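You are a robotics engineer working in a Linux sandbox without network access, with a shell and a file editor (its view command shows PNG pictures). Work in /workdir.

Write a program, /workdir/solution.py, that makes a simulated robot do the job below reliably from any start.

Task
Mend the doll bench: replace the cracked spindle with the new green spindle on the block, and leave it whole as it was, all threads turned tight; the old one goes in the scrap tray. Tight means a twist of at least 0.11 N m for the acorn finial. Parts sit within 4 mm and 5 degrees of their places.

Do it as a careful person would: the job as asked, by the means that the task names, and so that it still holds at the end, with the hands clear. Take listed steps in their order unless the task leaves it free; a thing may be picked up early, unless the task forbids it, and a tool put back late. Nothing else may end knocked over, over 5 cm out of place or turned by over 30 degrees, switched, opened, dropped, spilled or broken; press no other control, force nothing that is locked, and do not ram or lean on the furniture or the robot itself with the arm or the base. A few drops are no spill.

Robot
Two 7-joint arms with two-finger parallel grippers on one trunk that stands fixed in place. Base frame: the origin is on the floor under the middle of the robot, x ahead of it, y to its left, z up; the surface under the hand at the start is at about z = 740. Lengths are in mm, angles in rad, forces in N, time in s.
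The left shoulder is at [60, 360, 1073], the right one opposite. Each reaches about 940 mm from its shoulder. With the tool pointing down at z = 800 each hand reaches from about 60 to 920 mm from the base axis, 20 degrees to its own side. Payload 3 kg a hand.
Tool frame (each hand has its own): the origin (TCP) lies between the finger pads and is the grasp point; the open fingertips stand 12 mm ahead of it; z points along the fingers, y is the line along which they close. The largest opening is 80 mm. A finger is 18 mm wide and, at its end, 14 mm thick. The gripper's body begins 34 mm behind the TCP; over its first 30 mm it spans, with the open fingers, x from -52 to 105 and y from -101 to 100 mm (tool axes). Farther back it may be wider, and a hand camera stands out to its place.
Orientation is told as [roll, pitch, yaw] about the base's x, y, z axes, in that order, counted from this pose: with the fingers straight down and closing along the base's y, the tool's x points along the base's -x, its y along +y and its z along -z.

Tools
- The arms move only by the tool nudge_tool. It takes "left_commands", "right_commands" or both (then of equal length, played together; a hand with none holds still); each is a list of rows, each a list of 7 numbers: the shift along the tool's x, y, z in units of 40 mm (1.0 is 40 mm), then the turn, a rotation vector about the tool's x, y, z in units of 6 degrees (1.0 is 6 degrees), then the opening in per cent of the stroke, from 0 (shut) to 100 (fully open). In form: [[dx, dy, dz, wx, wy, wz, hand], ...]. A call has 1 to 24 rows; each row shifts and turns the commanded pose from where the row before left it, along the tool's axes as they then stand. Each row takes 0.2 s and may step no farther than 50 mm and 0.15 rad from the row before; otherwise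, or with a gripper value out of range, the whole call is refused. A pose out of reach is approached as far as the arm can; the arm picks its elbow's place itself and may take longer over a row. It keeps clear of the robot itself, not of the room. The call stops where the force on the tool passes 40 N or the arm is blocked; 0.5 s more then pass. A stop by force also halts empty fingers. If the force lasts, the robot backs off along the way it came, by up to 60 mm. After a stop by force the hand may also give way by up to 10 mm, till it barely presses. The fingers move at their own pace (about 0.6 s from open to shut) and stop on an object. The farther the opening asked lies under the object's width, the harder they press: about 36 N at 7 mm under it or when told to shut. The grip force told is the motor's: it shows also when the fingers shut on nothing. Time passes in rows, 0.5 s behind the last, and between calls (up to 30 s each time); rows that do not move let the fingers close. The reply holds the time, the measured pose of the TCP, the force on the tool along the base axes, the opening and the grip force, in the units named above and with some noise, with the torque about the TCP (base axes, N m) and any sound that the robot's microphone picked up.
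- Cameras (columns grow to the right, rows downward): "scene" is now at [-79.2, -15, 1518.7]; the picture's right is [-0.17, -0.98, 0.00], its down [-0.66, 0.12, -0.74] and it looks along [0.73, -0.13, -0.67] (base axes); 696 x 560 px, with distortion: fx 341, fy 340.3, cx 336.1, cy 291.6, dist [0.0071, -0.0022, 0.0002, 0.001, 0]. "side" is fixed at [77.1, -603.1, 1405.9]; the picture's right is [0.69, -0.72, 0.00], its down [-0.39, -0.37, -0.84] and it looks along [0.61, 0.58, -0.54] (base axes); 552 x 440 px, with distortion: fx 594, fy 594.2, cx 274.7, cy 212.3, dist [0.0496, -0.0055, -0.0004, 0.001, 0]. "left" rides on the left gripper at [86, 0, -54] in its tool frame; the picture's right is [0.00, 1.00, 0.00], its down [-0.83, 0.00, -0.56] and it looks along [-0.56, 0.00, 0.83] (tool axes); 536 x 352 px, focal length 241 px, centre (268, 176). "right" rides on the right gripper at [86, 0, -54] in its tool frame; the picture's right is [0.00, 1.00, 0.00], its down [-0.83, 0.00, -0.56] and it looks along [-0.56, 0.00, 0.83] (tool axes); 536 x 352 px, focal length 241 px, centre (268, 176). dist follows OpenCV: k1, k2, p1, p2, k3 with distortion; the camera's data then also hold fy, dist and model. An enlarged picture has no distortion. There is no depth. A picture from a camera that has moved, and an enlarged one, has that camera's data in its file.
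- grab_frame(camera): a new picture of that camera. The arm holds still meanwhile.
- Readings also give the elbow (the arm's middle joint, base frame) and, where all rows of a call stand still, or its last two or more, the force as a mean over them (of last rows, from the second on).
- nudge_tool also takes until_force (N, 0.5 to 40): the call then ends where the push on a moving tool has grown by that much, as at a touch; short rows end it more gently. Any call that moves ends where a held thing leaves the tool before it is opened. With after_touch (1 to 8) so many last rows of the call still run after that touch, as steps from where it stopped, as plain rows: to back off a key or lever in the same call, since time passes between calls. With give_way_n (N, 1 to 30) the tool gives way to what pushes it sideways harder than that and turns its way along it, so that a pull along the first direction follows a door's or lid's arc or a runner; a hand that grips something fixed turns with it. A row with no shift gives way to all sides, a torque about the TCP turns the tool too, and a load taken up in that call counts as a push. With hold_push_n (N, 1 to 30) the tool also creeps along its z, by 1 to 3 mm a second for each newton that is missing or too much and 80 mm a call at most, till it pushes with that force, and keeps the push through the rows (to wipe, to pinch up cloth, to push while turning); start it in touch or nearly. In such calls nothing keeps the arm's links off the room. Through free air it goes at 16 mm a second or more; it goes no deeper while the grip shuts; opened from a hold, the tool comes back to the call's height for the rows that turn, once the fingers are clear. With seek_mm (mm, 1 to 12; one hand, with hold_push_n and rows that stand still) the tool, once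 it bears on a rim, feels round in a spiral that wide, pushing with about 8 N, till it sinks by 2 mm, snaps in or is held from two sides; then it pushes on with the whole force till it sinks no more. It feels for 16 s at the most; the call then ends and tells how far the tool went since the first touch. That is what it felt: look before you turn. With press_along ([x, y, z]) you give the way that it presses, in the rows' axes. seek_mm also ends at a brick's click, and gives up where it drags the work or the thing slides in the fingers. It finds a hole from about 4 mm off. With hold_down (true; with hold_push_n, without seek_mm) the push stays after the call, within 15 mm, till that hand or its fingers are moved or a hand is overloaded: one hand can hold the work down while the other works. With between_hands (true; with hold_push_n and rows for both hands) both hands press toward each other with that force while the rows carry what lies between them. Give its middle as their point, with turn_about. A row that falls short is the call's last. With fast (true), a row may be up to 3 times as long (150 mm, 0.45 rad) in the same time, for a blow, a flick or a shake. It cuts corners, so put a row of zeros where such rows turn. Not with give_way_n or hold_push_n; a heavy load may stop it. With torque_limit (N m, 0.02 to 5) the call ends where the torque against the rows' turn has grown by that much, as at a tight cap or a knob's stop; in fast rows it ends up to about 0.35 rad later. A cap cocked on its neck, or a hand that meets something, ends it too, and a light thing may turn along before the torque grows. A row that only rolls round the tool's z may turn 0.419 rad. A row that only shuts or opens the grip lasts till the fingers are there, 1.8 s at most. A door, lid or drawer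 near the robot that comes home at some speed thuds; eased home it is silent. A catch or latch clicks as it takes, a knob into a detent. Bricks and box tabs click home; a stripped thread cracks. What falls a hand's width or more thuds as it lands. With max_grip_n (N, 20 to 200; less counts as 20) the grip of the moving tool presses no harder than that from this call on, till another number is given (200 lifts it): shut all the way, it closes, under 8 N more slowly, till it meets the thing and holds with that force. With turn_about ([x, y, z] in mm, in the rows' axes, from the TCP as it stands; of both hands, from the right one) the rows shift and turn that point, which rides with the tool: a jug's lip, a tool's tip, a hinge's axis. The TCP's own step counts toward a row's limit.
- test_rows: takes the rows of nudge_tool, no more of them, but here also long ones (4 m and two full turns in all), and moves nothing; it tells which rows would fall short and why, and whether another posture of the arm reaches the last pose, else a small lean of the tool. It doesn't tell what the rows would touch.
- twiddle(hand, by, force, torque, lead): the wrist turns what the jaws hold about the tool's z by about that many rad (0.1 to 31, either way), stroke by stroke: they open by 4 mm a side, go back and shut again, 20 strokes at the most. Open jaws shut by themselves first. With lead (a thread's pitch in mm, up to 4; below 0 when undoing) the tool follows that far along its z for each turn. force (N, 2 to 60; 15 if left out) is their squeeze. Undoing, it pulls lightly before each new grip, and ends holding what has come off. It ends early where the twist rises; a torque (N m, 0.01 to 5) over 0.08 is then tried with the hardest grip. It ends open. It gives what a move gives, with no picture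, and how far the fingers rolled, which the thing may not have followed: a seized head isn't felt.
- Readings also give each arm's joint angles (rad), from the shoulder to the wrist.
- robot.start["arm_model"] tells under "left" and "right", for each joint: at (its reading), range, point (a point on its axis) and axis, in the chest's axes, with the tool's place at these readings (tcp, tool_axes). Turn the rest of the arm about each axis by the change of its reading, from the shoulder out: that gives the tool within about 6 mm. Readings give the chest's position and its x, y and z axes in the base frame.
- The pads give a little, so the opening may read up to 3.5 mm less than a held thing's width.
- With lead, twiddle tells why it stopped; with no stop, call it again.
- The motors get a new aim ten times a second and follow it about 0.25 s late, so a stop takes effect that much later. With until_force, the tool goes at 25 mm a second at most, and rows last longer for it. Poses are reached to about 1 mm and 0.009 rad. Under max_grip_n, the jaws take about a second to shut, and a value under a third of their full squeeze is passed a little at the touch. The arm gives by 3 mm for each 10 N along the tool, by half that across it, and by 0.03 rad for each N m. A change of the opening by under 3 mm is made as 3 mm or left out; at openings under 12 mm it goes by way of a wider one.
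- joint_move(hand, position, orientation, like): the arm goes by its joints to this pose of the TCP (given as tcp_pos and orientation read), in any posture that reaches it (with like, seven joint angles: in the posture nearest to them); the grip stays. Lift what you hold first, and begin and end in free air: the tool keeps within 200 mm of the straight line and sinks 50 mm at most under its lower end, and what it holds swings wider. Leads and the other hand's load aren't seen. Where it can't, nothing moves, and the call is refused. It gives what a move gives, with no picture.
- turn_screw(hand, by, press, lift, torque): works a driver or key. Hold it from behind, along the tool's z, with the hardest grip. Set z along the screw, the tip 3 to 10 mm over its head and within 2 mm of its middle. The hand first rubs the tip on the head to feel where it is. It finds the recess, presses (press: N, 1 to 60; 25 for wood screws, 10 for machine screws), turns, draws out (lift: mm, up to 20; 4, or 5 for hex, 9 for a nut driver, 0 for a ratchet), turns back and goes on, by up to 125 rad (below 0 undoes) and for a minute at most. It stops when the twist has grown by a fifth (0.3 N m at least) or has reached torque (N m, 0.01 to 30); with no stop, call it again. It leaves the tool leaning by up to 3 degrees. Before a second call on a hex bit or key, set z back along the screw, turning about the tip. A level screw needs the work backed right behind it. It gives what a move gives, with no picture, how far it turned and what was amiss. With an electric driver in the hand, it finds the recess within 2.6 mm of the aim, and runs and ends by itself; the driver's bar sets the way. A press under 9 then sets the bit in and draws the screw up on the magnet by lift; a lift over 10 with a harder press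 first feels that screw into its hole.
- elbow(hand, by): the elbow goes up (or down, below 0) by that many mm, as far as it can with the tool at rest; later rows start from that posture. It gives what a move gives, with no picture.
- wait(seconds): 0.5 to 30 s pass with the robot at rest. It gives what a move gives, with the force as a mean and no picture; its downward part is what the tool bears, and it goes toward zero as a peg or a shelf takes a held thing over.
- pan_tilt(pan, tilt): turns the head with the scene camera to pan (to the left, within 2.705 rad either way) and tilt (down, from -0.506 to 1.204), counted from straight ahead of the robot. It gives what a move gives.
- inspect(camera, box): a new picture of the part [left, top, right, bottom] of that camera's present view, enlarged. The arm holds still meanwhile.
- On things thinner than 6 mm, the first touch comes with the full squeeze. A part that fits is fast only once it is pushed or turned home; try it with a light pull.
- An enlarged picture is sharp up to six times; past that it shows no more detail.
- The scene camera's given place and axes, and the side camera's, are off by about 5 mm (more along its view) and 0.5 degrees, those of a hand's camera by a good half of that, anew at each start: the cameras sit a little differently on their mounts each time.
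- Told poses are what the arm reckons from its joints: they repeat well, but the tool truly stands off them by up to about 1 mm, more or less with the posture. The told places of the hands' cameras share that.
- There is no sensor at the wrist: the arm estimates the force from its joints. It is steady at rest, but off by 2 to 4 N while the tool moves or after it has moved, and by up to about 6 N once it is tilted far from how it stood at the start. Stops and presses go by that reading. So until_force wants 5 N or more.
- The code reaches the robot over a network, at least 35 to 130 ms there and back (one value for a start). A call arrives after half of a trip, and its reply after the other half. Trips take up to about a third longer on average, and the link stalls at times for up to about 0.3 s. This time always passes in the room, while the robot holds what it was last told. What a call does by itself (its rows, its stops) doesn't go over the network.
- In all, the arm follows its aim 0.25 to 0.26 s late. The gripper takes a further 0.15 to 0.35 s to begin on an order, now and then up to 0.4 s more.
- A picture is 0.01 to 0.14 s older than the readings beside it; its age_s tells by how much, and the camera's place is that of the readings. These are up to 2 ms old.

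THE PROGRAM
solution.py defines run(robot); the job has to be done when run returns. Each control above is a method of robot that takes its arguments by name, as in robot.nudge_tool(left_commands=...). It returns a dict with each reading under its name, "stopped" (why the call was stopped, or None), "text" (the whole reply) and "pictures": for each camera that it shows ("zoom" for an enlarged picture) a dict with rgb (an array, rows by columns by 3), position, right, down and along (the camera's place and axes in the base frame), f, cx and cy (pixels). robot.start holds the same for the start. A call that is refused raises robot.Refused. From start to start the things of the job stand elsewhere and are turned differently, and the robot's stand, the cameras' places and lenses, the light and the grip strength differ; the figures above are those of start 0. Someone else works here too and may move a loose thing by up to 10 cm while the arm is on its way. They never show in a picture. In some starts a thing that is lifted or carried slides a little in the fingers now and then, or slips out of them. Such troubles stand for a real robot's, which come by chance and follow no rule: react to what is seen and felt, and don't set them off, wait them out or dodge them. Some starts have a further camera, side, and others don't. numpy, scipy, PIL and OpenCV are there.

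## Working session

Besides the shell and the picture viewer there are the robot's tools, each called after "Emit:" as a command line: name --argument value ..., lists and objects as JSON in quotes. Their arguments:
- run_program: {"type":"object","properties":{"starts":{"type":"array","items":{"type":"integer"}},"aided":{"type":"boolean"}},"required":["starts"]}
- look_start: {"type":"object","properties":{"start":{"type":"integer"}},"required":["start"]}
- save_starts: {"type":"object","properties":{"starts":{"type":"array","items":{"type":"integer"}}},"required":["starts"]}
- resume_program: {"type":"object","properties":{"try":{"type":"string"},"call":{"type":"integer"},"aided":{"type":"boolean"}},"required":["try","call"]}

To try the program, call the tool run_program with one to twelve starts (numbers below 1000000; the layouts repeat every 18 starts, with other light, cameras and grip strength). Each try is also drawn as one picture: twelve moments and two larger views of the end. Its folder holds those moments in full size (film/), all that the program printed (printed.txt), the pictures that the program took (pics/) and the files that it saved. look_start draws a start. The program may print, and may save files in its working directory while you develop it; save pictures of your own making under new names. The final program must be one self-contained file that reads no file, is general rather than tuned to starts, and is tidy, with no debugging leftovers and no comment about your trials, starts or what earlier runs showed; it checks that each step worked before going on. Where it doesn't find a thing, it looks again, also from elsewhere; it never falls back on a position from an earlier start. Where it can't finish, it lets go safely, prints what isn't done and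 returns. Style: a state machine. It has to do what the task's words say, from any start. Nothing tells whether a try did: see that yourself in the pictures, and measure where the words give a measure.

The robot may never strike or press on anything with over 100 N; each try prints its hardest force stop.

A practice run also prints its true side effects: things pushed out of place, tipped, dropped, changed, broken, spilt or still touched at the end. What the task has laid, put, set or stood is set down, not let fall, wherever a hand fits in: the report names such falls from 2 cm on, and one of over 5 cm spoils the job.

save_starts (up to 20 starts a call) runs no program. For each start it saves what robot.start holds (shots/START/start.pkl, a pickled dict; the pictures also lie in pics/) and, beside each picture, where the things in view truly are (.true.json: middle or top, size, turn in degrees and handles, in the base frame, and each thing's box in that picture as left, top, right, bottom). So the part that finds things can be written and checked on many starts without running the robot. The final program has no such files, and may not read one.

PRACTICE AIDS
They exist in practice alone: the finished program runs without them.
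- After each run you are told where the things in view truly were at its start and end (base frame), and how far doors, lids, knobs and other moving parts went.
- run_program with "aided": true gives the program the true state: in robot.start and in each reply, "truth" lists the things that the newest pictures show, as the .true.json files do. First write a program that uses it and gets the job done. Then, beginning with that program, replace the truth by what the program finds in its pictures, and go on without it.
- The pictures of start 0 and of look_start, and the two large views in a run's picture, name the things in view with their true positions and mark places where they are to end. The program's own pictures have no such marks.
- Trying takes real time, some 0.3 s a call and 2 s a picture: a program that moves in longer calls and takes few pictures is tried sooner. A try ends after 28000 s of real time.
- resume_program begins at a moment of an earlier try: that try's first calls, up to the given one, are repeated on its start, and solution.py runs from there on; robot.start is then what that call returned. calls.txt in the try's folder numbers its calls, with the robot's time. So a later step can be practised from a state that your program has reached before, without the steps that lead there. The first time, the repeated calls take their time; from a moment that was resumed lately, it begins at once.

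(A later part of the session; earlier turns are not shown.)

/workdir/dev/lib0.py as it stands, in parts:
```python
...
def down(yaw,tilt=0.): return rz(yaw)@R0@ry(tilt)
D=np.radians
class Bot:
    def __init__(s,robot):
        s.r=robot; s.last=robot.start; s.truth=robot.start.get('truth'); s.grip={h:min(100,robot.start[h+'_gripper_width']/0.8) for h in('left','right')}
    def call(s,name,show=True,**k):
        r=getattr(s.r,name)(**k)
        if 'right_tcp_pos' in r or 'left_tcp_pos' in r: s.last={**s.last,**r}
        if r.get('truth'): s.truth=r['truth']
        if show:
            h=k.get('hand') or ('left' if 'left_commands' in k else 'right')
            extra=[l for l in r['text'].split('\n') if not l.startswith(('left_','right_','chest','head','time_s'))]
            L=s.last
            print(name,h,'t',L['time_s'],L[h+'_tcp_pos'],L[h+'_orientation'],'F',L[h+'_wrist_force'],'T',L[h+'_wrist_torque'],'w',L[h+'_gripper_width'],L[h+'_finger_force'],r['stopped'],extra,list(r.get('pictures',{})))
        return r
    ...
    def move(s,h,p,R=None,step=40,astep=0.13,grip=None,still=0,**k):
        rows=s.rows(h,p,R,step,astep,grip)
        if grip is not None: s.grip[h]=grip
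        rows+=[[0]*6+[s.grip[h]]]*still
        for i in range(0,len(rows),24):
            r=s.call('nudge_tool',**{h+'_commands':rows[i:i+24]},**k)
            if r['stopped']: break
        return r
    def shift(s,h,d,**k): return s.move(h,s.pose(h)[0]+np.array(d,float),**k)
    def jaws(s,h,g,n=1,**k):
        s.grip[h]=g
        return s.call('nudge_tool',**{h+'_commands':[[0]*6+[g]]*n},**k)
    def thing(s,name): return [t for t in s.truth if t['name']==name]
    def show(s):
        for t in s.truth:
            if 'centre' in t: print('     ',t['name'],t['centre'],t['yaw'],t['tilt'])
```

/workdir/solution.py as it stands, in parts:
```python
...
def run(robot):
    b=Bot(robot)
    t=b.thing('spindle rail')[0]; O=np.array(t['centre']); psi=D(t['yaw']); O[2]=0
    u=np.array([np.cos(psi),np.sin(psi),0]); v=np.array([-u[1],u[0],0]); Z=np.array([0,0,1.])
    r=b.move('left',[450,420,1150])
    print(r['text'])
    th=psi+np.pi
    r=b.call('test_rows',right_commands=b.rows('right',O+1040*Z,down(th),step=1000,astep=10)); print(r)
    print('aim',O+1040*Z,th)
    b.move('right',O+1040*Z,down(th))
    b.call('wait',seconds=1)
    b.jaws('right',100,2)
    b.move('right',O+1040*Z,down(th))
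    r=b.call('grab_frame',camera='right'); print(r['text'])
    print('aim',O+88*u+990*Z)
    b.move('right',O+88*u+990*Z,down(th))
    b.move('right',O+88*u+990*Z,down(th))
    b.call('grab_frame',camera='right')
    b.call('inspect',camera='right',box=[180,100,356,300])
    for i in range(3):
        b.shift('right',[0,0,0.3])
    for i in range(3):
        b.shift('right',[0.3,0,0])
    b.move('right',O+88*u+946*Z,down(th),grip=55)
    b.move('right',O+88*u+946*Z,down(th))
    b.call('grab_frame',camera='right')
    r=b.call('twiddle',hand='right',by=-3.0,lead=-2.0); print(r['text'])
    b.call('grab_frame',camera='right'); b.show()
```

```bash
cd /workdir; grep -v '^left_\|^right_\|^chest\|^head' runs/003_start9/printed.txt | cut -c1-330 | head -42; ls runs/003_start9/pics
```

```text
nudge_tool left t 2.6 [449.1, 419.5, 1149.0] [-0.004, 0.0, 0.0] F [-1.9, -1.1, -0.4] T [0.17, -0.12, -0.04] w 80.0 0.2 None ["left joints allow a turn about the tool's z of: [4.538, -3.316]"] []
time_s: 2.6
left joints allow a turn about the tool's z of: [4.538, -3.316]
test_rows right t 2.6 [499.7, -302.6, 1180.9] [0.0, 0.002, 0.0] F [0.0, 0.8, 0.2] T [-0.09, 0.08, -0.02] w 80.0 0.0 None ['every row is in reach'] []
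{'stopped': None, 'text': 'every row is in reach', 'every row is in reach': '', 'truth': [{'name': 'doll bench seat', 'centre': [558.0, -110.0, 841.0], 'size': [210.0, 95.0, 201.0], 'yaw': -121.0, 'tilt': 0, 'foot_top_z': [740.0, 941.0]}, {'name': 'green spindle', 'centre': [612.0, -83.0, 857.0], 'size': [14.0, 14.0, 108.0], 'ya
aim [ 586. -127. 1040.] 1.0297442586766543
nudge_tool right t 4.8 [585.7, -126.4, 1040.1] [-0.003, 0.002, 1.031] F [-0.3, 1.0, 1.0] T [-0.06, -0.07, 0.19] w 80.0 0.1 None ["right joints allow a turn about the tool's z of: [2.618, -2.967]"] []
wait right t 6.3 [585.6, -126.7, 1040.2] [-0.004, 0.0, 1.026] F [-0.5, -0.2, 0.8] T [0.07, -0.01, 0.18] w 80.0 0.0 None [] []
nudge_tool right t 7.3 [585.6, -126.7, 1040.2] [-0.004, 0.0, 1.026] F [-0.4, -0.3, 1.0] T [0.07, 0.0, 0.17] w 80.0 0.2 None ["right joints allow a turn about the tool's z of: [2.618, -2.967]"] []
nudge_tool right t 8.0 [586.3, -126.9, 1040.0] [0.004, 0.004, 1.033] F [0.8, 0.9, 0.9] T [-0.07, 0.1, 0.08] w 80.0 0.1 None ["right joints allow a turn about the tool's z of: [2.618, -2.967]"] []
grab_frame right t 8.0 [586.3, -126.9, 1040.0] [0.004, 0.004, 1.033] F [0.8, 0.9, 0.9] T [-0.07, 0.1, 0.08] w 80.0 0.1 None ['taken'] ['right']
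taken
aim [ 540.67664941 -202.43072246  990.        ]
nudge_tool right t 9.4 [540.8, -202.3, 990.4] [-0.005, -0.005, 1.028] F [-0.5, 0.6, 0.8] T [0.03, 0.02, 0.19] w 80.0 0.1 None ["right joints allow a turn about the tool's z of: [2.793, -2.793]"] []
nudge_tool right t 10.2 [540.8, -202.0, 989.2] [0.004, -0.002, 1.028] F [0.0, 0.6, 0.2] T [0.0, 0.22, 0.26] w 80.0 0.1 None ["right joints allow a turn about the tool's z of: [2.793, -2.793]"] []
grab_frame right t 10.2 [540.8, -202.0, 989.2] [0.004, -0.002, 1.028] F [0.0, 0.6, 0.2] T [0.0, 0.22, 0.26] w 80.0 0.1 None ['taken'] ['right']
inspect right t 10.2 [540.8, -202.0, 989.2] [0.004, -0.002, 1.028] F [0.0, 0.6, 0.2] T [0.0, 0.22, 0.26] w 80.0 0.1 None ['1.76 times; it has an f, cx and cy of its own'] ['zoom']
nudge_tool right t 11.0 [540.8, -201.9, 989.3] [0.004, -0.002, 1.028] F [-0.1, 0.7, 0.1] T [0.0, 0.22, 0.26] w 80.0 0.1 None ["right joints allow a turn about the tool's z of: [2.793, -2.793]"] []
nudge_tool right t 11.8 [540.8, -203.2, 990.4] [0.004, -0.002, 1.028] F [0.3, 0.3, 0.5] T [0.13, 0.3, 0.22] w 80.0 0.0 None ["right joints allow a turn about the tool's z of: [2.793, -2.793]"] []
nudge_tool right t 12.5 [540.8, -203.1, 990.4] [0.004, -0.002, 1.028] F [0.2, 0.3, 0.6] T [0.12, 0.29, 0.22] w 80.0 0.0 None ["right joints allow a turn about the tool's z of: [2.793, -2.793]"] []
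nudge_tool right t 13.3 [540.8, -203.1, 990.4] [0.004, -0.002, 1.028] F [0.3, 0.3, 0.6] T [0.13, 0.3, 0.22] w 80.0 0.1 None ["right joints allow a turn about the tool's z of: [2.793, -2.793]"] []
nudge_tool right t 14.0 [541.3, -202.4, 990.3] [0.004, -0.002, 1.028] F [0.2, 1.0, 1.0] T [-0.03, 0.15, 0.16] w 80.0 0.0 None ["right joints allow a turn about the tool's z of: [2.793, -2.793]"] []
nudge_tool right t 14.8 [541.3, -202.6, 990.3] [0.004, -0.002, 1.028] F [0.2, 1.1, 0.9] T [-0.03, 0.14, 0.16] w 80.0 0.1 None ["right joints allow a turn about the tool's z of: [2.793, -2.793]"] []
nudge_tool right t 15.9 [541.2, -202.5, 946.1] [0.004, -0.002, 1.028] F [-0.4, -1.1, 0.5] T [0.09, 0.01, 0.23] w 44.1 0.1 None ["right joints allow a turn about the tool's z of: [2.793, -2.967]"] []
nudge_tool right t 16.7 [541.2, -202.4, 946.0] [0.0, 0.007, 1.037] F [-0.4, -0.6, 0.6] T [0.02, 0.04, 0.28] w 44.1 0.1 None ["right joints allow a turn about the tool's z of: [2.793, -2.967]"] []
grab_frame right t 16.7 [541.2, -202.4, 946.0] [0.0, 0.007, 1.037] F [-0.4, -0.6, 0.6] T [0.02, 0.04, 0.28] w 44.1 0.1 None ['taken'] ['right']
twiddle right t 39.5 [541.1, -202.5, 946.7] [0.002, 0.007, 1.937] F [0.8, 1.2, 0.9] T [-0.15, 0.25, 0.29] w 36.8 0.0 None ['fingers rolled: -3.002', 'strokes: 3'] []
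time_s: 39.5
fingers rolled: -3.002
strokes: 3
grab_frame right t 39.5 [541.1, -202.5, 946.7] [0.002, 0.007, 1.937] F [0.8, 1.2, 0.9] T [-0.15, 0.25, 0.29] w 36.8 0.0 None ['taken'] ['right']
      doll bench seat [445.0, -192.0, 841.0] -23.0 0
      green spindle [411.0, -142.0, 857.0] -23.0 0
      green spindle [442.0, -155.0, 857.0] -23.0 0
      green spindle [588.0, -417.0, 806.0] -102.0 0
      green spindle [505.0, -182.0, 857.0] -23.0 0
      spindle rail [458.0, -162.0, 907.0] -23.0 0
      yellow crest board [458.0, -162.0, 933.0] -23.0 0
      acorn finial [377.0, -127.0, 946.0] -23.0 0
      acorn finial [539.0, -196.0, 947.0] 51.0 0
      cracked spindle [473.0, -168.0, 857.0] -23.0 0
      leaflet [799.0, -199.0, 873.0] -98.0 0
000_left.json
000_left.png
000_right.json
000_right.png
000_scene.json
000_scene.png
000_side.json
000_side.png
008_right.json
008_right.png
011_right.json
011_right.png
012_zoom.json
012_zoom.png
022_right.json
022_right.png
025_right.json
025_right.png
```

View /workdir/runs/003_start9/film.png

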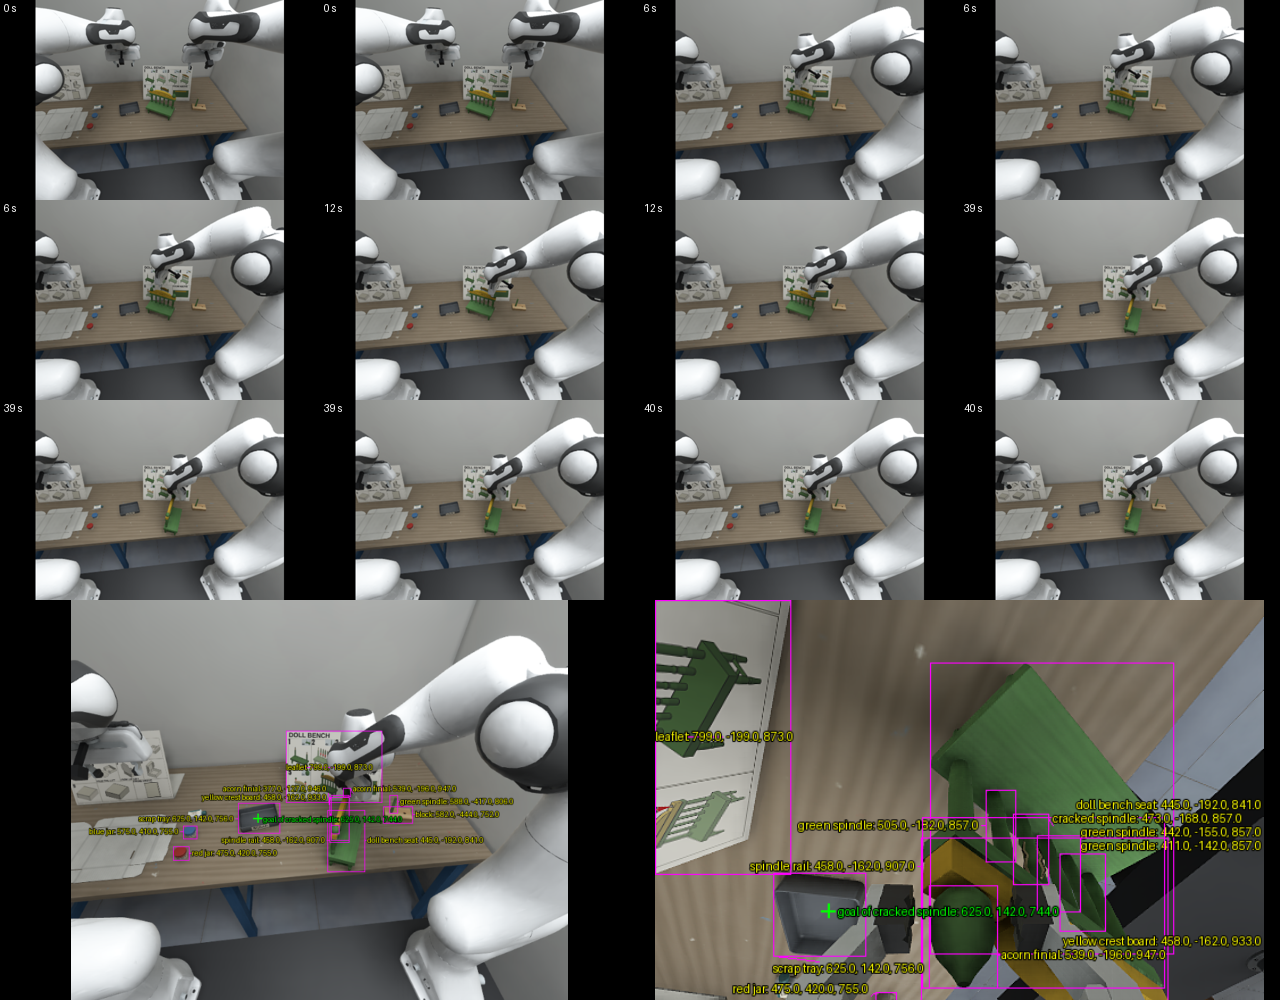

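```bash
cd /workdir; cat > dev/mont.py <<'E'
import sys
from PIL import Image
out,cols=sys.argv[1],int(sys.argv[2]); fs=sys.argv[3:]
ims=[Image.open(f).convert('RGB') for f in fs]
w=max(i.width for i in ims);h=max(i.height for i in ims)
W=Image.new('RGB',(w*cols,h*((len(ims)+cols-1)//cols)))
for i,m in enumerate(ims): W.paste(m,((i%cols)*w,(i//cols)*h))
W.save(out)
E
P=runs/003_start9/pics; python3 dev/mont.py /tmp/a.png 2 $P/008_right.png $P/011_right.png $P/012_zoom.png $P/022_right.png
```

```text
(no output)
```

View /tmp/a.png

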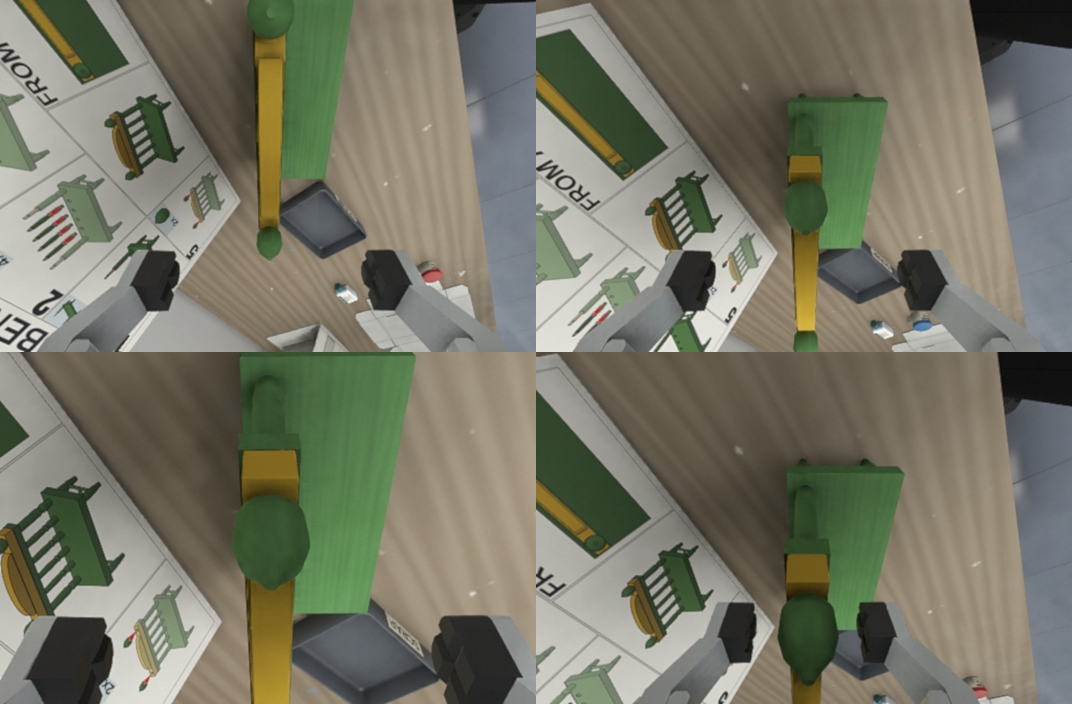

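```bash
cd /workdir; sed -i "s/'chest','head','time_s'))\]/'chest','head','time_s','right joints','left joints'))]/" dev/lib0.py
cat > dev/e2.py <<'E'
def run(robot):
    b=Bot(robot)
    b.move('right',[450,-200,1150],down(0))
    b.move('left',[560,170,1050],down(0))
    b.move('right',[500,-150,1100],down(D(90),D(-56)))
    b.call('grab_frame',camera='right')
    b.call('grab_frame',camera='scene')
    b.jaws('left',20)
    b.call('grab_frame',camera='right')
    b.move('left',[500,130,1050],down(D(-90)))
    b.call('grab_frame',camera='right')
    b.jaws('left',100)
    b.call('grab_frame',camera='right')
    b.move('right',[500,-250,1100],down(0))
    for i in range(12):
        b.call('nudge_tool',right_commands=[[0.25/40,0,0,0,0,0,100]])
    for i in range(12):
        b.call('nudge_tool',right_commands=[[0,0.25/40,0,0,0,0,100]])
    for i in range(8):
        b.call('nudge_tool',right_commands=[[0,0,0,0,0,np.degrees(0.002)/6,100]])
    for i in range(8):
        b.call('nudge_tool',right_commands=[[0,0,0,np.degrees(0.002)/6,0,0,100]])
E
cat dev/lib0.py dev/e2.py > solution.py
```

```text
(no output)
```

Emit:
run_program --starts '[9]'

```text
start 9: the program ran to its end; ended at 46 s after 52 calls; force stops 0; side effects: none; picture: runs/004_start9/film.png
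truly, at the start (base frame, mm): doll bench seat middle [558.0, -110.0, 841.0], turned -121.0 degrees; green spindle middle [612.0, -83.0, 857.0], turned -121.0 degrees; green spindle middle [595.0, -112.0, 857.0], turned -121.0 degrees; green spindle middle [588.0, -417.0, 806.0], turned -102.0 degrees; green spindle middle [560.0, -170.0, 857.0], turned -121.0 degrees; spindle rail middle [586.0, -127.0, 907.0], turned -121.0 degrees; yellow crest board middle [586.0, -127.0, 933.0], turned -121.0 degrees; acorn finial middle [631.0, -51.0, 946.0], turned -121.0 degrees; acorn finial middle [541.0, -202.0, 946.0], turned -121.0 degrees; cracked spindle middle [577.0, -141.0, 857.0], turned -121.0 degrees; doll scrap top [625.0, 142.0, 744.0], turned -80.0 degrees; scrap tray middle [625.0, 142.0, 756.0], turned -80.0 degrees
truly, at the end (base frame, mm): doll bench seat middle [558.0, -110.0, 841.0], turned -121.0 degrees; green spindle middle [612.0, -83.0, 857.0], turned -121.0 degrees; green spindle middle [595.0, -112.0, 857.0], turned -121.0 degrees; green spindle middle [588.0, -417.0, 806.0], turned -102.0 degrees; green spindle middle [560.0, -170.0, 857.0], turned -121.0 degrees; spindle rail middle [586.0, -127.0, 907.0], turned -121.0 degrees; yellow crest board middle [586.0, -127.0, 933.0], turned -121.0 degrees; acorn finial middle [631.0, -51.0, 946.0], turned -121.0 degrees; acorn finial middle [541.0, -202.0, 946.0], turned -121.0 degrees; cracked spindle middle [577.0, -141.0, 857.0], turned -121.0 degrees; doll scrap top [625.0, 142.0, 744.0], turned -80.0 degrees; scrap tray middle [625.0, 142.0, 756.0], turned -80.0 degrees; leaflet middle [799.0, -199.0, 873.0], turned -98.0 degrees; block middle [582.0, -444.0, 752.0], turned -102.0 degrees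; blue jar middle [575.0, 410.0, 755.0], turned -90.0 degrees; red jar middle [475.0, 420.0, 755.0], turned -90.0 degrees
, 0.002, 0.005] F [0.5, -0.1, 0.7] T [-0.12, 0.19, 0.25] w 80.0 0.0 None [] []
nudge_tool right t 33.0 [498.3, -247.9, 1100.1] [-0.002, 0.002, 0.005] F [0.3, 0.0, 0.7] T [-0.14, 0.17, 0.25] w 80.0 0.1 None [] []
nudge_tool right t 33.8 [498.3, -247.9, 1100.2] [-0.002, 0.002, 0.005] F [0.5, -0.1, 0.7] T [-0.13, 0.18, 0.25] w 80.0 0.0 None [] []
nudge_tool right t 34.5 [498.4, -247.9, 1100.2] [-0.002, 0.002, 0.005] F [0.4, -0.2, 0.6] T [-0.11, 0.17, 0.25] w 80.0 0.1 None [] []
nudge_tool right t 35.3 [498.3, -247.9, 1100.2] [-0.002, 0.002, 0.005] F [0.4, -0.2, 0.6] T [-0.11, 0.17, 0.25] w 80.0 0.0 None [] []
nudge_tool right t 36.0 [498.3, -247.9, 1100.2] [-0.002, 0.002, 0.005] F [0.4, -0.1, 0.7] T [-0.13, 0.17, 0.25] w 80.0 0.2 None [] []
nudge_tool right t 36.8 [498.4, -247.9, 1100.2] [-0.002, 0.002, -0.005] F [0.5, -0.2, 1.1] T [-0.15, 0.11, 0.27] w 80.0 0.0 None [] []
nudge_tool right t 37.5 [498.4, -247.9, 1100.2] [-0.002, 0.002, -0.004] F [0.5, -0.2, 1.1] T [-0.15, 0.1, 0.27] w 80.0 0.0 None [] []
nudge_tool right t 38.3 [498.4, -247.9, 1100.2] [-0.002, 0.002, -0.004] F [0.5, -0.3, 1.0] T [-0.15, 0.11, 0.26] w 80.0 0.1 None [] []
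nudge_tool right t 39.1 [498.4, -247.9, 1100.2] [-0.002, 0.002, -0.004] F [0.5, -0.2, 1.1] T [-0.15, 0.11, 0.27] w 80.0 0.0 None [] []
nudge_tool right t 39.8 [498.4, -247.9, 1100.2] [-0.002, 0.002, -0.004] F [0.5, -0.2, 1.0] T [-0.15, 0.11, 0.26] w 80.0 0.2 None [] []
nudge_tool right t 40.6 [498.4, -247.9, 1100.2] [-0.002, 0.002, -0.004] F [0.6, -0.2, 1.1] T [-0.16, 0.12, 0.27] w 80.0 0.0 None [] []
nudge_tool right t 41.3 [498.4, -247.9, 1100.2] [-0.002, 0.002, -0.004] F [0.5, -0.2, 1.1] T [-0.15, 0.11, 0.27] w 80.0 0.1 None [] []
nudge_tool right t 42.1 [498.4, -248.2, 1100.2] [-0.007, 0.002, -0.011] F [0.3, -0.4, 1.0] T [-0.14, 0.08, 0.22] w 80.0 0.0 None [] []
nudge_tool right t 42.8 [498.3, -247.9, 1100.3] [-0.007, 0.002, -0.011] F [0.4, -0.3, 1.0] T [-0.15, 0.09, 0.22] w 80.0 0.1 None [] []
nudge_tool right t 43.6 [498.3, -247.9, 1100.3] [-0.007, 0.002, -0.011] F [0.4, -0.3, 1.1] T [-0.14, 0.09, 0.22] w 80.0 0.0 None [] []
nudge_tool right t 44.3 [498.3, -247.9, 1100.3] [-0.016, 0.004, -0.011] F [0.0, -0.3, 0.5] T [-0.11, 0.1, 0.27] w 80.0 0.1 None [] []
nudge_tool right t 45.1 [498.3, -247.8, 1100.2] [-0.016, 0.004, -0.011] F [0.1, -0.2, 0.5] T [-0.12, 0.1, 0.27] w 80.0 0.0 None [] []
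nudge_tool right t 45.9 [498.3, -247.8, 1100.3] [-0.016, 0.002, -0.011] F [0.1, -0.2, 0.5] T [-0.11, 0.11, 0.27] w 80.0 0.2 None [] []
```

```bash
cd /workdir; R=$(ls -d runs/* | tail -1); cut -c1-110 $R/printed.txt; python3 dev/mont.py /tmp/a.png 2 $R/pics/0[0-9][1-9]_right.png $R/pics/010_right.png; ls $R/pics
```

```text
nudge_tool right t 1.2 [450.1, -200.0, 1149.5] [-0.004, 0.0, 0.0] F [1.2, 0.0, 0.4] T [0.24, 0.16, 0.23] w 80.
nudge_tool left t 2.5 [559.7, 170.5, 1049.6] [-0.002, -0.001, 0.002] F [-1.9, -0.7, 0.1] T [0.08, -0.05, -0.03
nudge_tool right t 5.9 [500.0, -150.1, 1101.3] [-0.01, -0.978, 1.58] F [0.1, 2.1, 1.0] T [-0.12, -0.04, 0.25] 
grab_frame right t 5.9 [500.0, -150.1, 1101.3] [-0.01, -0.978, 1.58] F [0.1, 2.1, 1.0] T [-0.12, -0.04, 0.25] 
grab_frame right t 5.9 [500.0, -150.1, 1101.3] [-0.01, -0.978, 1.58] F [0.1, 2.1, 1.0] T [-0.12, -0.04, 0.25] 
nudge_tool left t 7.4 [560.1, 170.2, 1049.8] [0.0, 0.002, 0.002] F [-1.2, 0.3, -1.7] T [-0.09, 0.05, 0.0] w 16
grab_frame right t 7.4 [500.2, -150.1, 1100.7] [-0.007, -0.979, 1.572] F [0.7, 1.5, 0.5] T [-0.07, -0.03, 0.24
nudge_tool left t 10.6 [499.5, 130.0, 1049.4] [0.002, 0.0, -1.573] F [-0.1, 0.5, -1.4] T [-0.14, 0.06, -0.11] 
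grab_frame right t 10.6 [500.2, -150.1, 1100.7] [-0.007, -0.979, 1.572] F [0.0, 2.1, -0.4] T [-0.05, -0.1, 0.1
nudge_tool left t 12.2 [499.5, 129.8, 1049.6] [0.002, 0.0, -1.571] F [0.1, 0.4, -1.3] T [-0.18, 0.06, -0.07] w
grab_frame right t 12.2 [500.2, -150.1, 1100.7] [-0.007, -0.979, 1.572] F [-0.1, 2.0, -0.5] T [-0.05, -0.1, 0.
nudge_tool right t 15.7 [500.4, -250.1, 1100.4] [-0.002, 0.002, 0.005] F [-0.1, 0.5, 1.3] T [-0.15, 0.22, 0.07
nudge_tool right t 16.4 [500.7, -249.8, 1100.4] [-0.002, 0.002, 0.005] F [-1.0, 0.0, 0.9] T [-0.08, 0.09, 0.19
nudge_tool right t 17.2 [500.7, -249.8, 1100.4] [-0.002, 0.002, 0.005] F [-1.0, 0.0, 1.0] T [-0.07, 0.09, 0.19
nudge_tool right t 17.9 [499.5, -249.6, 1100.4] [-0.002, 0.002, 0.005] F [-0.9, -0.5, 0.2] T [-0.02, 0.13, 0.2
nudge_tool right t 18.7 [499.6, -249.7, 1100.4] [-0.002, 0.002, 0.005] F [-0.8, -0.5, 0.3] T [-0.02, 0.15, 0.2
nudge_tool right t 19.4 [499.6, -249.7, 1100.4] [-0.002, 0.002, 0.005] F [-0.8, -0.4, 0.3] T [-0.03, 0.13, 0.2
nudge_tool right t 20.2 [499.6, -249.7, 1100.4] [-0.002, 0.002, 0.005] F [-0.9, -0.3, 0.3] T [-0.03, 0.13, 0.2
nudge_tool right t 20.9 [499.6, -249.7, 1100.4] [-0.002, 0.002, 0.005] F [-0.9, -0.5, 0.3] T [-0.01, 0.13, 0.2
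nudge_tool right t 21.7 [498.4, -249.4, 1100.4] [-0.002, 0.002, 0.005] F [-1.1, -0.4, 0.3] T [-0.02, 0.09, 0.2
nudge_tool right t 22.5 [498.5, -249.5, 1100.4] [-0.002, 0.002, 0.005] F [-1.0, -0.3, 0.2] T [-0.03, 0.09, 0.2
nudge_tool right t 23.2 [498.5, -249.5, 1100.4] [-0.002, 0.002, 0.005] F [-1.1, -0.4, 0.1] T [-0.02, 0.08, 0.2
nudge_tool right t 24.0 [498.5, -249.5, 1100.4] [-0.002, 0.002, 0.005] F [-1.1, -0.4, 0.1] T [-0.02, 0.08, 0.2
nudge_tool right t 24.7 [498.0, -250.1, 1100.5] [-0.002, 0.002, 0.004] F [-0.1, 0.0, 0.2] T [0.02, 0.21, 0.28]
nudge_tool right t 25.5 [498.1, -249.8, 1100.4] [-0.002, 0.002, 0.005] F [-0.5, -0.2, 0.1] T [0.01, 0.17, 0.28
nudge_tool right t 26.2 [498.1, -249.8, 1100.3] [-0.002, 0.002, 0.005] F [-0.5, -0.2, 0.0] T [0.01, 0.17, 0.28
nudge_tool right t 27.0 [498.1, -249.8, 1100.4] [-0.002, 0.002, 0.005] F [-0.5, -0.2, 0.0] T [0.01, 0.17, 0.27
nudge_tool right t 27.7 [498.2, -248.9, 1100.2] [-0.002, 0.002, 0.005] F [-0.1, -0.2, 1.0] T [-0.08, 0.19, 0.2
nudge_tool right t 28.5 [498.2, -248.9, 1100.1] [-0.002, 0.002, 0.005] F [-0.1, -0.1, 1.2] T [-0.1, 0.19, 0.25
nudge_tool right t 29.3 [498.2, -248.9, 1100.2] [-0.002, 0.002, 0.005] F [-0.1, -0.1, 1.1] T [-0.09, 0.19, 0.2
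nudge_tool right t 30.0 [498.2, -248.9, 1100.1] [-0.002, 0.002, 0.005] F [-0.1, -0.2, 1.2] T [-0.08, 0.19, 0.2
nudge_tool right t 30.8 [498.2, -248.9, 1100.2] [-0.002, 0.002, 0.005] F [-0.1, -0.1, 1.2] T [-0.1, 0.19, 0.25
nudge_tool right t 31.5 [498.2, -248.9, 1100.2] [-0.002, 0.002, 0.005] F [-0.1, -0.2, 1.1] T [-0.08, 0.19, 0.2
nudge_tool right t 32.3 [498.3, -247.9, 1100.2] [-0.002, 0.002, 0.005] F [0.5, -0.1, 0.7] T [-0.12, 0.19, 0.25
nudge_tool right t 33.0 [498.3, -247.9, 1100.1] [-0.002, 0.002, 0.005] F [0.3, 0.0, 0.7] T [-0.14, 0.17, 0.25]
nudge_tool right t 33.8 [498.3, -247.9, 1100.2] [-0.002, 0.002, 0.005] F [0.5, -0.1, 0.7] T [-0.13, 0.18, 0.25
nudge_tool right t 34.5 [498.4, -247.9, 1100.2] [-0.002, 0.002, 0.005] F [0.4, -0.2, 0.6] T [-0.11, 0.17, 0.25
nudge_tool right t 35.3 [498.3, -247.9, 1100.2] [-0.002, 0.002, 0.005] F [0.4, -0.2, 0.6] T [-0.11, 0.17, 0.25
nudge_tool right t 36.0 [498.3, -247.9, 1100.2] [-0.002, 0.002, 0.005] F [0.4, -0.1, 0.7] T [-0.13, 0.17, 0.25
nudge_tool right t 36.8 [498.4, -247.9, 1100.2] [-0.002, 0.002, -0.005] F [0.5, -0.2, 1.1] T [-0.15, 0.11, 0.2
nudge_tool right t 37.5 [498.4, -247.9, 1100.2] [-0.002, 0.002, -0.004] F [0.5, -0.2, 1.1] T [-0.15, 0.1, 0.27
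nudge_tool right t 38.3 [498.4, -247.9, 1100.2] [-0.002, 0.002, -0.004] F [0.5, -0.3, 1.0] T [-0.15, 0.11, 0.2
nudge_tool right t 39.1 [498.4, -247.9, 1100.2] [-0.002, 0.002, -0.004] F [0.5, -0.2, 1.1] T [-0.15, 0.11, 0.2
nudge_tool right t 39.8 [498.4, -247.9, 1100.2] [-0.002, 0.002, -0.004] F [0.5, -0.2, 1.0] T [-0.15, 0.11, 0.2
nudge_tool right t 40.6 [498.4, -247.9, 1100.2] [-0.002, 0.002, -0.004] F [0.6, -0.2, 1.1] T [-0.16, 0.12, 0.2
nudge_tool right t 41.3 [498.4, -247.9, 1100.2] [-0.002, 0.002, -0.004] F [0.5, -0.2, 1.1] T [-0.15, 0.11, 0.2
nudge_tool right t 42.1 [498.4, -248.2, 1100.2] [-0.007, 0.002, -0.011] F [0.3, -0.4, 1.0] T [-0.14, 0.08, 0.2
nudge_tool right t 42.8 [498.3, -247.9, 1100.3] [-0.007, 0.002, -0.011] F [0.4, -0.3, 1.0] T [-0.15, 0.09, 0.2
nudge_tool right t 43.6 [498.3, -247.9, 1100.3] [-0.007, 0.002, -0.011] F [0.4, -0.3, 1.1] T [-0.14, 0.09, 0.2
nudge_tool right t 44.3 [498.3, -247.9, 1100.3] [-0.016, 0.004, -0.011] F [0.0, -0.3, 0.5] T [-0.11, 0.1, 0.27
nudge_tool right t 45.1 [498.3, -247.8, 1100.2] [-0.016, 0.004, -0.011] F [0.1, -0.2, 0.5] T [-0.12, 0.1, 0.27
nudge_tool right t 45.9 [498.3, -247.8, 1100.3] [-0.016, 0.002, -0.011] F [0.1, -0.2, 0.5] T [-0.11, 0.11, 0.2
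000_left.json
000_left.png
000_right.json
000_right.png
000_scene.json
000_scene.png
000_side.json
000_side.png
005_right.json
005_right.png
006_scene.json
006_scene.png
008_right.json
008_right.png
010_right.json
010_right.png
013_right.json
013_right.png
```

```bash
cd /workdir; R=runs/004_start9; python3 - <<'E'
import json,numpy as np,cv2
R='runs/004_start9/pics/'
out=[]
for n,tcp,ax in (('008',[560.1,170.2,1049.8],[-1,0,0]),('010',[499.5,130,1049.4],[1,0,0]),('013',[499.5,130,1049.4],[1,0,0])):
    c=json.load(open(R+n+'_right.json')); im=cv2.imread(R+n+'_right.png')
    a,b=np.meshgrid(np.arange(-140,140,0.5),np.arange(-230,40,0.5))
    P=np.array(tcp)+a[...,None]*np.array(ax)+b[...,None]*np.array([0,0,-1])-np.array(c['position'])
    z=P@c['along']; x=P@c['right']/z*c['f']+c['cx']; y=P@c['down']/z*c['f']+c['cy']
    w=cv2.remap(im,x.astype('f4'),y.astype('f4'),cv2.INTER_CUBIC)
    for k in range(-140,141,20):
        cv2.line(w,(2*(k+140),0),(2*(k+140),8),(0,0,255),1); cv2.putText(w,str(k),(2*(k+140)-10,20),0,0.35,(0,0,255))
    for k in range(-220,41,20):
        cv2.line(w,(0,2*(k+230)),(560,2*(k+230)),(0,0,255) if k==0 else (150,150,255),1); cv2.putText(w,str(k),(2,2*(k+230)-2),0,0.35,(0,0,255))
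    out.append(w)
cv2.imwrite('/tmp/a.png',np.hstack(out))
E
```

```text
(no output)
```

View /tmp/a.png

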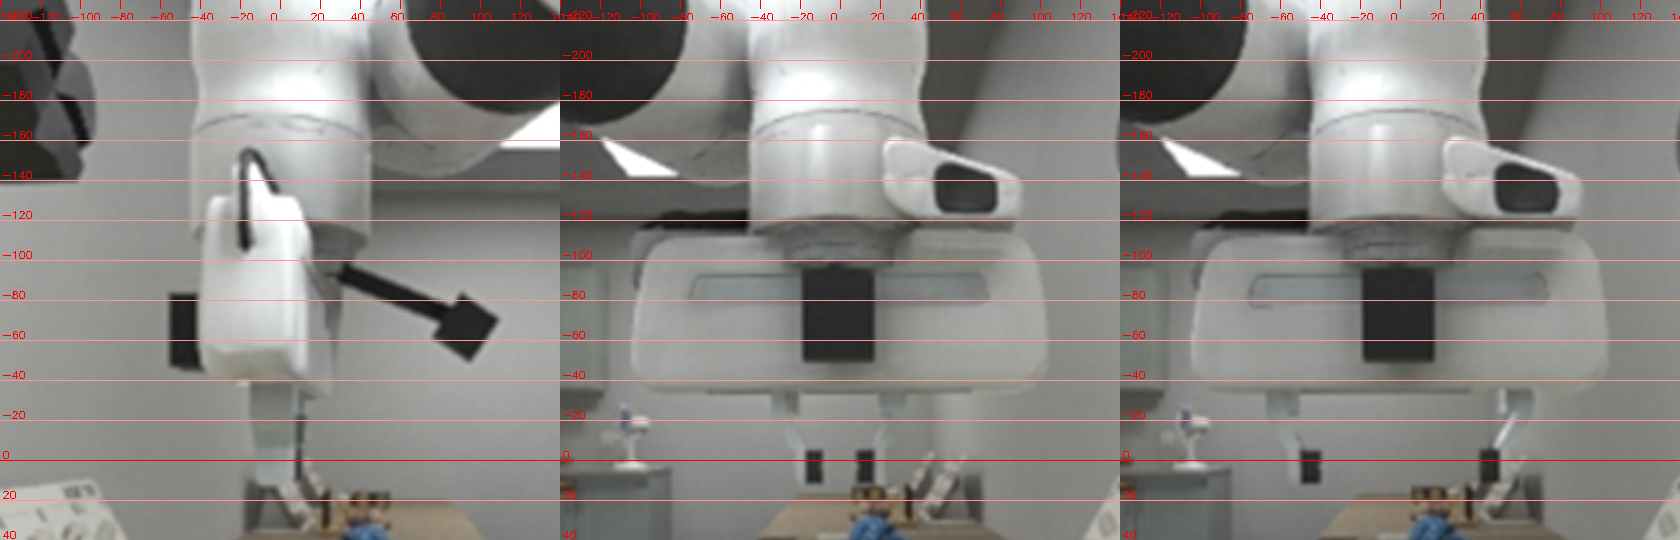

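```bash
cd /workdir; python3 - <<'E'
s=open('dev/lib0.py').read()
s=s.replace("print(name,h,'t',L['time_s'],L[h+'_tcp_pos'],L[h+'_orientation'],'F',L[h+'_wrist_force'],'T',L[h+'_wrist_torque'],'w',L[h+'_gripper_width'],L[h+'_finger_force'],r['stopped'],extra,list(r.get('pictures',{})))",
"if name not in('grab_frame','inspect'): s.log.append(' '.join(map(str,(s.n,name[:5],h[0],L['time_s'],L[h+'_tcp_pos'],L[h+'_orientation'],'F',L[h+'_wrist_force'],'Tz',L[h+'_wrist_torque'][2],'w',L[h+'_gripper_width'],L[h+'_finger_force'],r['stopped'] or '',extra or ''))).replace(', ',','))\n            s.flush()")
s=s.replace("s.r=robot;","s.r=robot; s.log=[]; s.n=0;").replace("        r=getattr(s.r,name)(**k)","        r=getattr(s.r,name)(**k); s.n+=1")
s=s.replace("""        for t in s.truth:
            if 'centre' in t: print('     ',t['name'],t['centre'],t['yaw'],t['tilt'])""","""        s.log.append('   '+'; '.join(f"{t['name'][:9]} {[int(x) for x in t['centre']]} {t['yaw']:.0f}/{t['tilt']}" for t in s.truth if 'centre' in t and any(k in t['name'] for k in keys)).replace(', ',',')); s.flush()
    def flush(s):
        open('log.txt','w').write('\\n'.join(s.log)+'\\n')""").replace("def show(s):","def show(s,*keys):")
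s+='''
Z=np.array([0,0,1.])
def frame(b):
    t=b.thing('doll bench seat')[0]; psi=D(t['yaw'])
    u=np.array([np.cos(psi),np.sin(psi),0]); v=np.array([-u[1],u[0],0]); O=np.array(t['centre'])+32.5*v; O[2]=0
    return O,u,v,psi
'''
open('dev/lib0.py','w').write(s)
E
cat > dev/e3.py <<'E'
def run(robot):
    b=Bot(robot)
    O,u,v,psi=frame(b)
    P=O-60*u-52*v
    az=D(-40)
    Rl=down(az,D(-55))
    b.move('left',P+950*Z-120*np.array([np.cos(az),np.sin(az),0]),Rl,grip=30)
    b.move('left',P+850*Z)
    b.shift('left',[0,0,-40],step=5,until_force=6)
    dn=(Rl.T@-Z).tolist()
    b.jaws('left',30,3,hold_push_n=15,hold_down=True,press_along=dn)
    th=psi+np.pi
    b.move('right',O+88*u+1000*Z,down(th),grip=55)
    b.move('right',O+88*u+943*Z,down(th))
    b.call('grab_frame',camera='scene'); b.show('seat','acorn')
    for i in range(3):
        r=b.call('twiddle',hand='right',by=-12.0,lead=-2.0)
        b.call('grab_frame',camera='right'); b.show('seat','acorn')
        if b.last['right_gripper_width']<30: break
    b.call('wait',seconds=0.5,hand='left') if 0 else None
    print(b.last['text'])
E
cat dev/lib0.py dev/e3.py > solution.py
```

```text
(no output)
```

Emit:
run_program --starts '[9]' --aided true

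```text
start 9: the program ran to its end; ended at 51 s after 9 calls; force stops 0; side effects: doll seat is still touched; picture: runs/005_start9/film.png
truly, at the start (base frame, mm): doll bench seat middle [558.0, -110.0, 841.0], turned -121.0 degrees; green spindle middle [612.0, -83.0, 857.0], turned -121.0 degrees; green spindle middle [595.0, -112.0, 857.0], turned -121.0 degrees; green spindle middle [588.0, -417.0, 806.0], turned -102.0 degrees; green spindle middle [560.0, -170.0, 857.0], turned -121.0 degrees; spindle rail middle [586.0, -127.0, 907.0], turned -121.0 degrees; yellow crest board middle [586.0, -127.0, 933.0], turned -121.0 degrees; acorn finial middle [631.0, -51.0, 946.0], turned -121.0 degrees; acorn finial middle [541.0, -202.0, 946.0], turned -121.0 degrees; cracked spindle middle [577.0, -141.0, 857.0], turned -121.0 degrees; doll scrap top [625.0, 142.0, 744.0], turned -80.0 degrees; scrap tray middle [625.0, 142.0, 756.0], turned -80.0 degrees
truly, at the end (base frame, mm): doll bench seat middle [566.0, -101.0, 841.0], turned -112.0 degrees; green spindle middle [615.0, -66.0, 857.0], turned -112.0 degrees; green spindle middle [602.0, -97.0, 857.0], turned -112.0 degrees; green spindle middle [588.0, -417.0, 806.0], turned -102.0 degrees; green spindle middle [577.0, -161.0, 857.0], turned -112.0 degrees; spindle rail middle [596.0, -113.0, 907.0], turned -112.0 degrees; yellow crest board middle [596.0, -113.0, 933.0], turned -112.0 degrees; acorn finial middle [629.0, -32.0, 946.0], turned -112.0 degrees; acorn finial middle [563.0, -195.0, 947.0], turned 7.0 degrees; cracked spindle middle [589.0, -129.0, 857.0], turned -112.0 degrees; doll scrap top [625.0, 142.0, 744.0], turned -80.0 degrees; scrap tray middle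 [625.0, 142.0, 756.0], turned -80.0 degrees; leaflet middle [799.0, -199.0, 873.0], turned -98.0 degrees; block middle [582.0, -444.0, 752.0], turned -102.0 degrees
time_s: 51.1
left_tcp_pos: [572.2, -49.1, 830.5]
left_orientation: [0.0, -0.967, -0.7]
left_wrist_force: [-0.6, 0.2, 14.5]
left_mean force: [-0.61, 0.21, 14.46]
left_still pressing with: 15
left_wrist_torque: [0.09, 0.03, -0.06]
left_gripper_width: 23.9
left_finger_force: 0.1
left_joint angles: [1.82, 1.196, -1.108, 2.039, 2.697, 0.646, -1.738]
left_elbow: [55.9, 44.1, 1155.1]
right_tcp_pos: [538.9, -201.9, 941.9]
right_orientation: [0.011, 0.007, -3.066]
right_wrist_force: [-0.9, -0.5, 1.8]
right_mean force: [-0.95, -0.5, 1.82]
right_wrist_torque: [0.09, 0.09, -0.02]
right_gripper_width: 1.1
right_finger_force: 0.1
right_joint angles: [0.127, 0.061, 0.192, 2.365, -0.037, 0.714, -2.868]
right_elbow: [157.0, -331.8, 1384.0]
chest position: [-0.2, -0.1, 1073.1]
chest axes: [[1.0, 0.0, 0.0003], [0.0, 1.0, 0.0], [-0.0003, 0.0, 1.0]]
head pan, tilt: [-0.108, 0.801]
fingers rolled: -1.937
strokes: 3
stopped: the grip shut on nothing
```

```bash
cd /workdir; R=$(ls -d runs/* | tail -1); ls $R; cat $R/log.txt; grep left_wrist_force $R/printed.txt
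```

```text
calls.txt
film
film.png
log.txt
pics
printed.txt
solution.py
1 nudge l 4.8 [481.1,28.6,949.4] [0.003,-0.96,-0.697] F [0.5,0.4,1.5] Tz -0.13 w 23.9 0.2  
2 nudge l 6.1 [571.4,-49.1,849.2] [0.0,-0.954,-0.693] F [-0.4,0.2,-0.6] Tz 0.15 w 23.9 0.0  
3 nudge l 7.9 [572.1,-49.0,830.8] [0.0,-0.956,-0.695] F [-0.7,-1.2,-0.2] Tz 0.13 w 23.9 0.1 stopped in row 6 (left hand): the force on the tool changed by as much as was asked; the commanded pose now lies on the row's line,as far along as the tool got ["stopped in row 6 (left hand): the force on the tool changed by as much as was asked; the commanded pose now lies on the row's line,as far along as the tool got"]
4 nudge l 9.0 [572.1,-48.5,830.5] [0.0,-0.967,-0.7] F [-1.3,-0.5,16.1] Tz 0.23 w 23.9 0.0  
5 nudge r 11.2 [540.4,-201.9,1000.2] [0.0,0.005,1.033] F [0.3,-0.1,0.8] Tz 0.02 w 44.1 0.1  
6 nudge r 12.1 [540.9,-202.0,943.3] [0.004,-0.005,1.03] F [-0.2,-0.1,1.1] Tz 0.11 w 44.1 0.1  
   doll benc [558,-110,841] -121/0; acorn fin [631,-51,946] -121/0; acorn fin [541,-202,946] -121/0
8 twidd r 51.1 [538.9,-201.9,941.9] [0.011,0.007,-3.066] F [-0.9,-0.5,1.8] Tz -0.02 w 1.1 0.1 the grip shut on nothing ['fingers rolled: -1.937','strokes: 3','stopped: the grip shut on nothing']
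   doll benc [566,-101,841] -112/0; acorn fin [629,-32,946] -112/0; acorn fin [563,-195,947] 7/0
left_wrist_force: [-0.6, 0.2, 14.5]
```

```bash
cd /workdir; R=runs/005_start9; ls $R/pics $R/film; python3 - <<'E'
from PIL import Image
import glob
R='runs/005_start9/'
a=Image.open(glob.glob(R+'pics/00[1-9]_scene.png')[0]).crop((220,180,460,380)).resize((720,600),Image.LANCZOS)
b=Image.open(sorted(glob.glob(R+'pics/*_right.png'))[-1])
W=Image.new('RGB',(720+536,600));W.paste(a,(0,0));W.paste(b,(720,0));W.save('/tmp/a.png')
E
```

```text
runs/005_start9/film:
00_0s.png
01_0s.png
02_6s.png
03_6s.png
04_11s.png
05_11s.png
06_12s.png
07_12s.png
08_51s.png
09_51s.png
10_51s.png
11_51s.png

runs/005_start9/pics:
000_left.json
000_left.png
000_right.json
000_right.png
000_scene.json
000_scene.png
000_side.json
000_side.png
009_scene.json
009_scene.png
012_right.json
012_right.png
```

View /tmp/a.png

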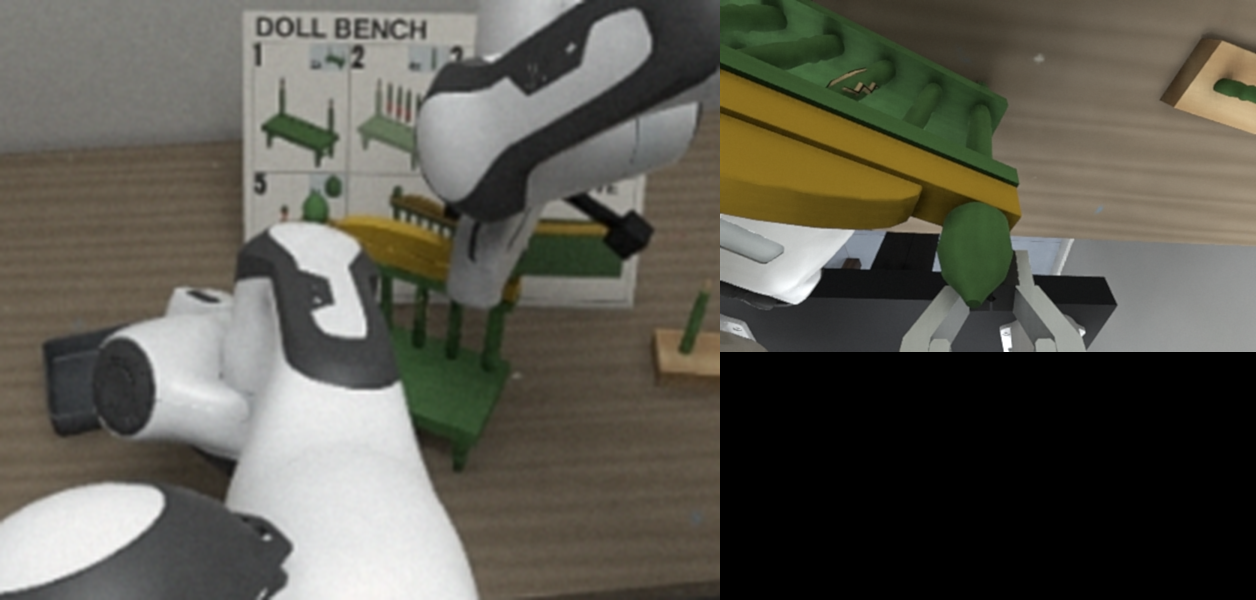

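```bash
cd /workdir; python3 - <<'E'
s=open('dev/lib0.py').read()
s=s.replace("r['stopped'] or '',extra or ''","(r['stopped'] or '')[:70],[e[:110] for e in extra if not e.startswith('stopped')] or ''")
s+='''
def look_from(b,h,cam,target,yaw=None):
    d=np.array(target,float)-cam; d/=np.linalg.norm(d)
    az=np.arctan2(d[1],d[0]) if yaw is None else yaw
    el=np.arctan2(d[0]*np.cos(az)+d[1]*np.sin(az),-d[2])
    R=down(az,-(el-D(34.2)))
    b.move(h,cam-R@np.array([86,0,-54.]),R)
'''
open('dev/lib0.py','w').write(s)
E
cat > dev/e4.py <<'E'
def run(robot):
    b=Bot(robot)
    O,u,v,psi=frame(b)
    S=[np.array(t['centre']) for t in b.thing('green spindle') if t['centre'][2]<820][0]
    b.move('left',[450,420,1150])
    look_from(b,'right',O-330*v+1050*Z,O+1000*Z)
    look_from(b,'right',O-330*v+900*Z,O+900*Z)
    b.call('inspect',camera='right',box=[168,140,368,310])
    b.call('inspect',camera='right',box=[278,120,368,180])
    b.call('inspect',camera='right',box=[168,120,258,180])
    b.call('inspect',camera='right',box=[223,120,313,180])
    look_from(b,'right',S+[-260,0,200],S+[0,0,180])
    look_from(b,'right',S+[-260,0,30],S+[0,0,30])
    b.call('inspect',camera='right',box=[168,130,368,280])
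    b.call('inspect',camera='right',box=[223,140,313,200])
    b.call('inspect',camera='right',box=[223,195,313,255])
E
cat dev/lib0.py dev/e4.py > solution.py
```

```text
(no output)
```

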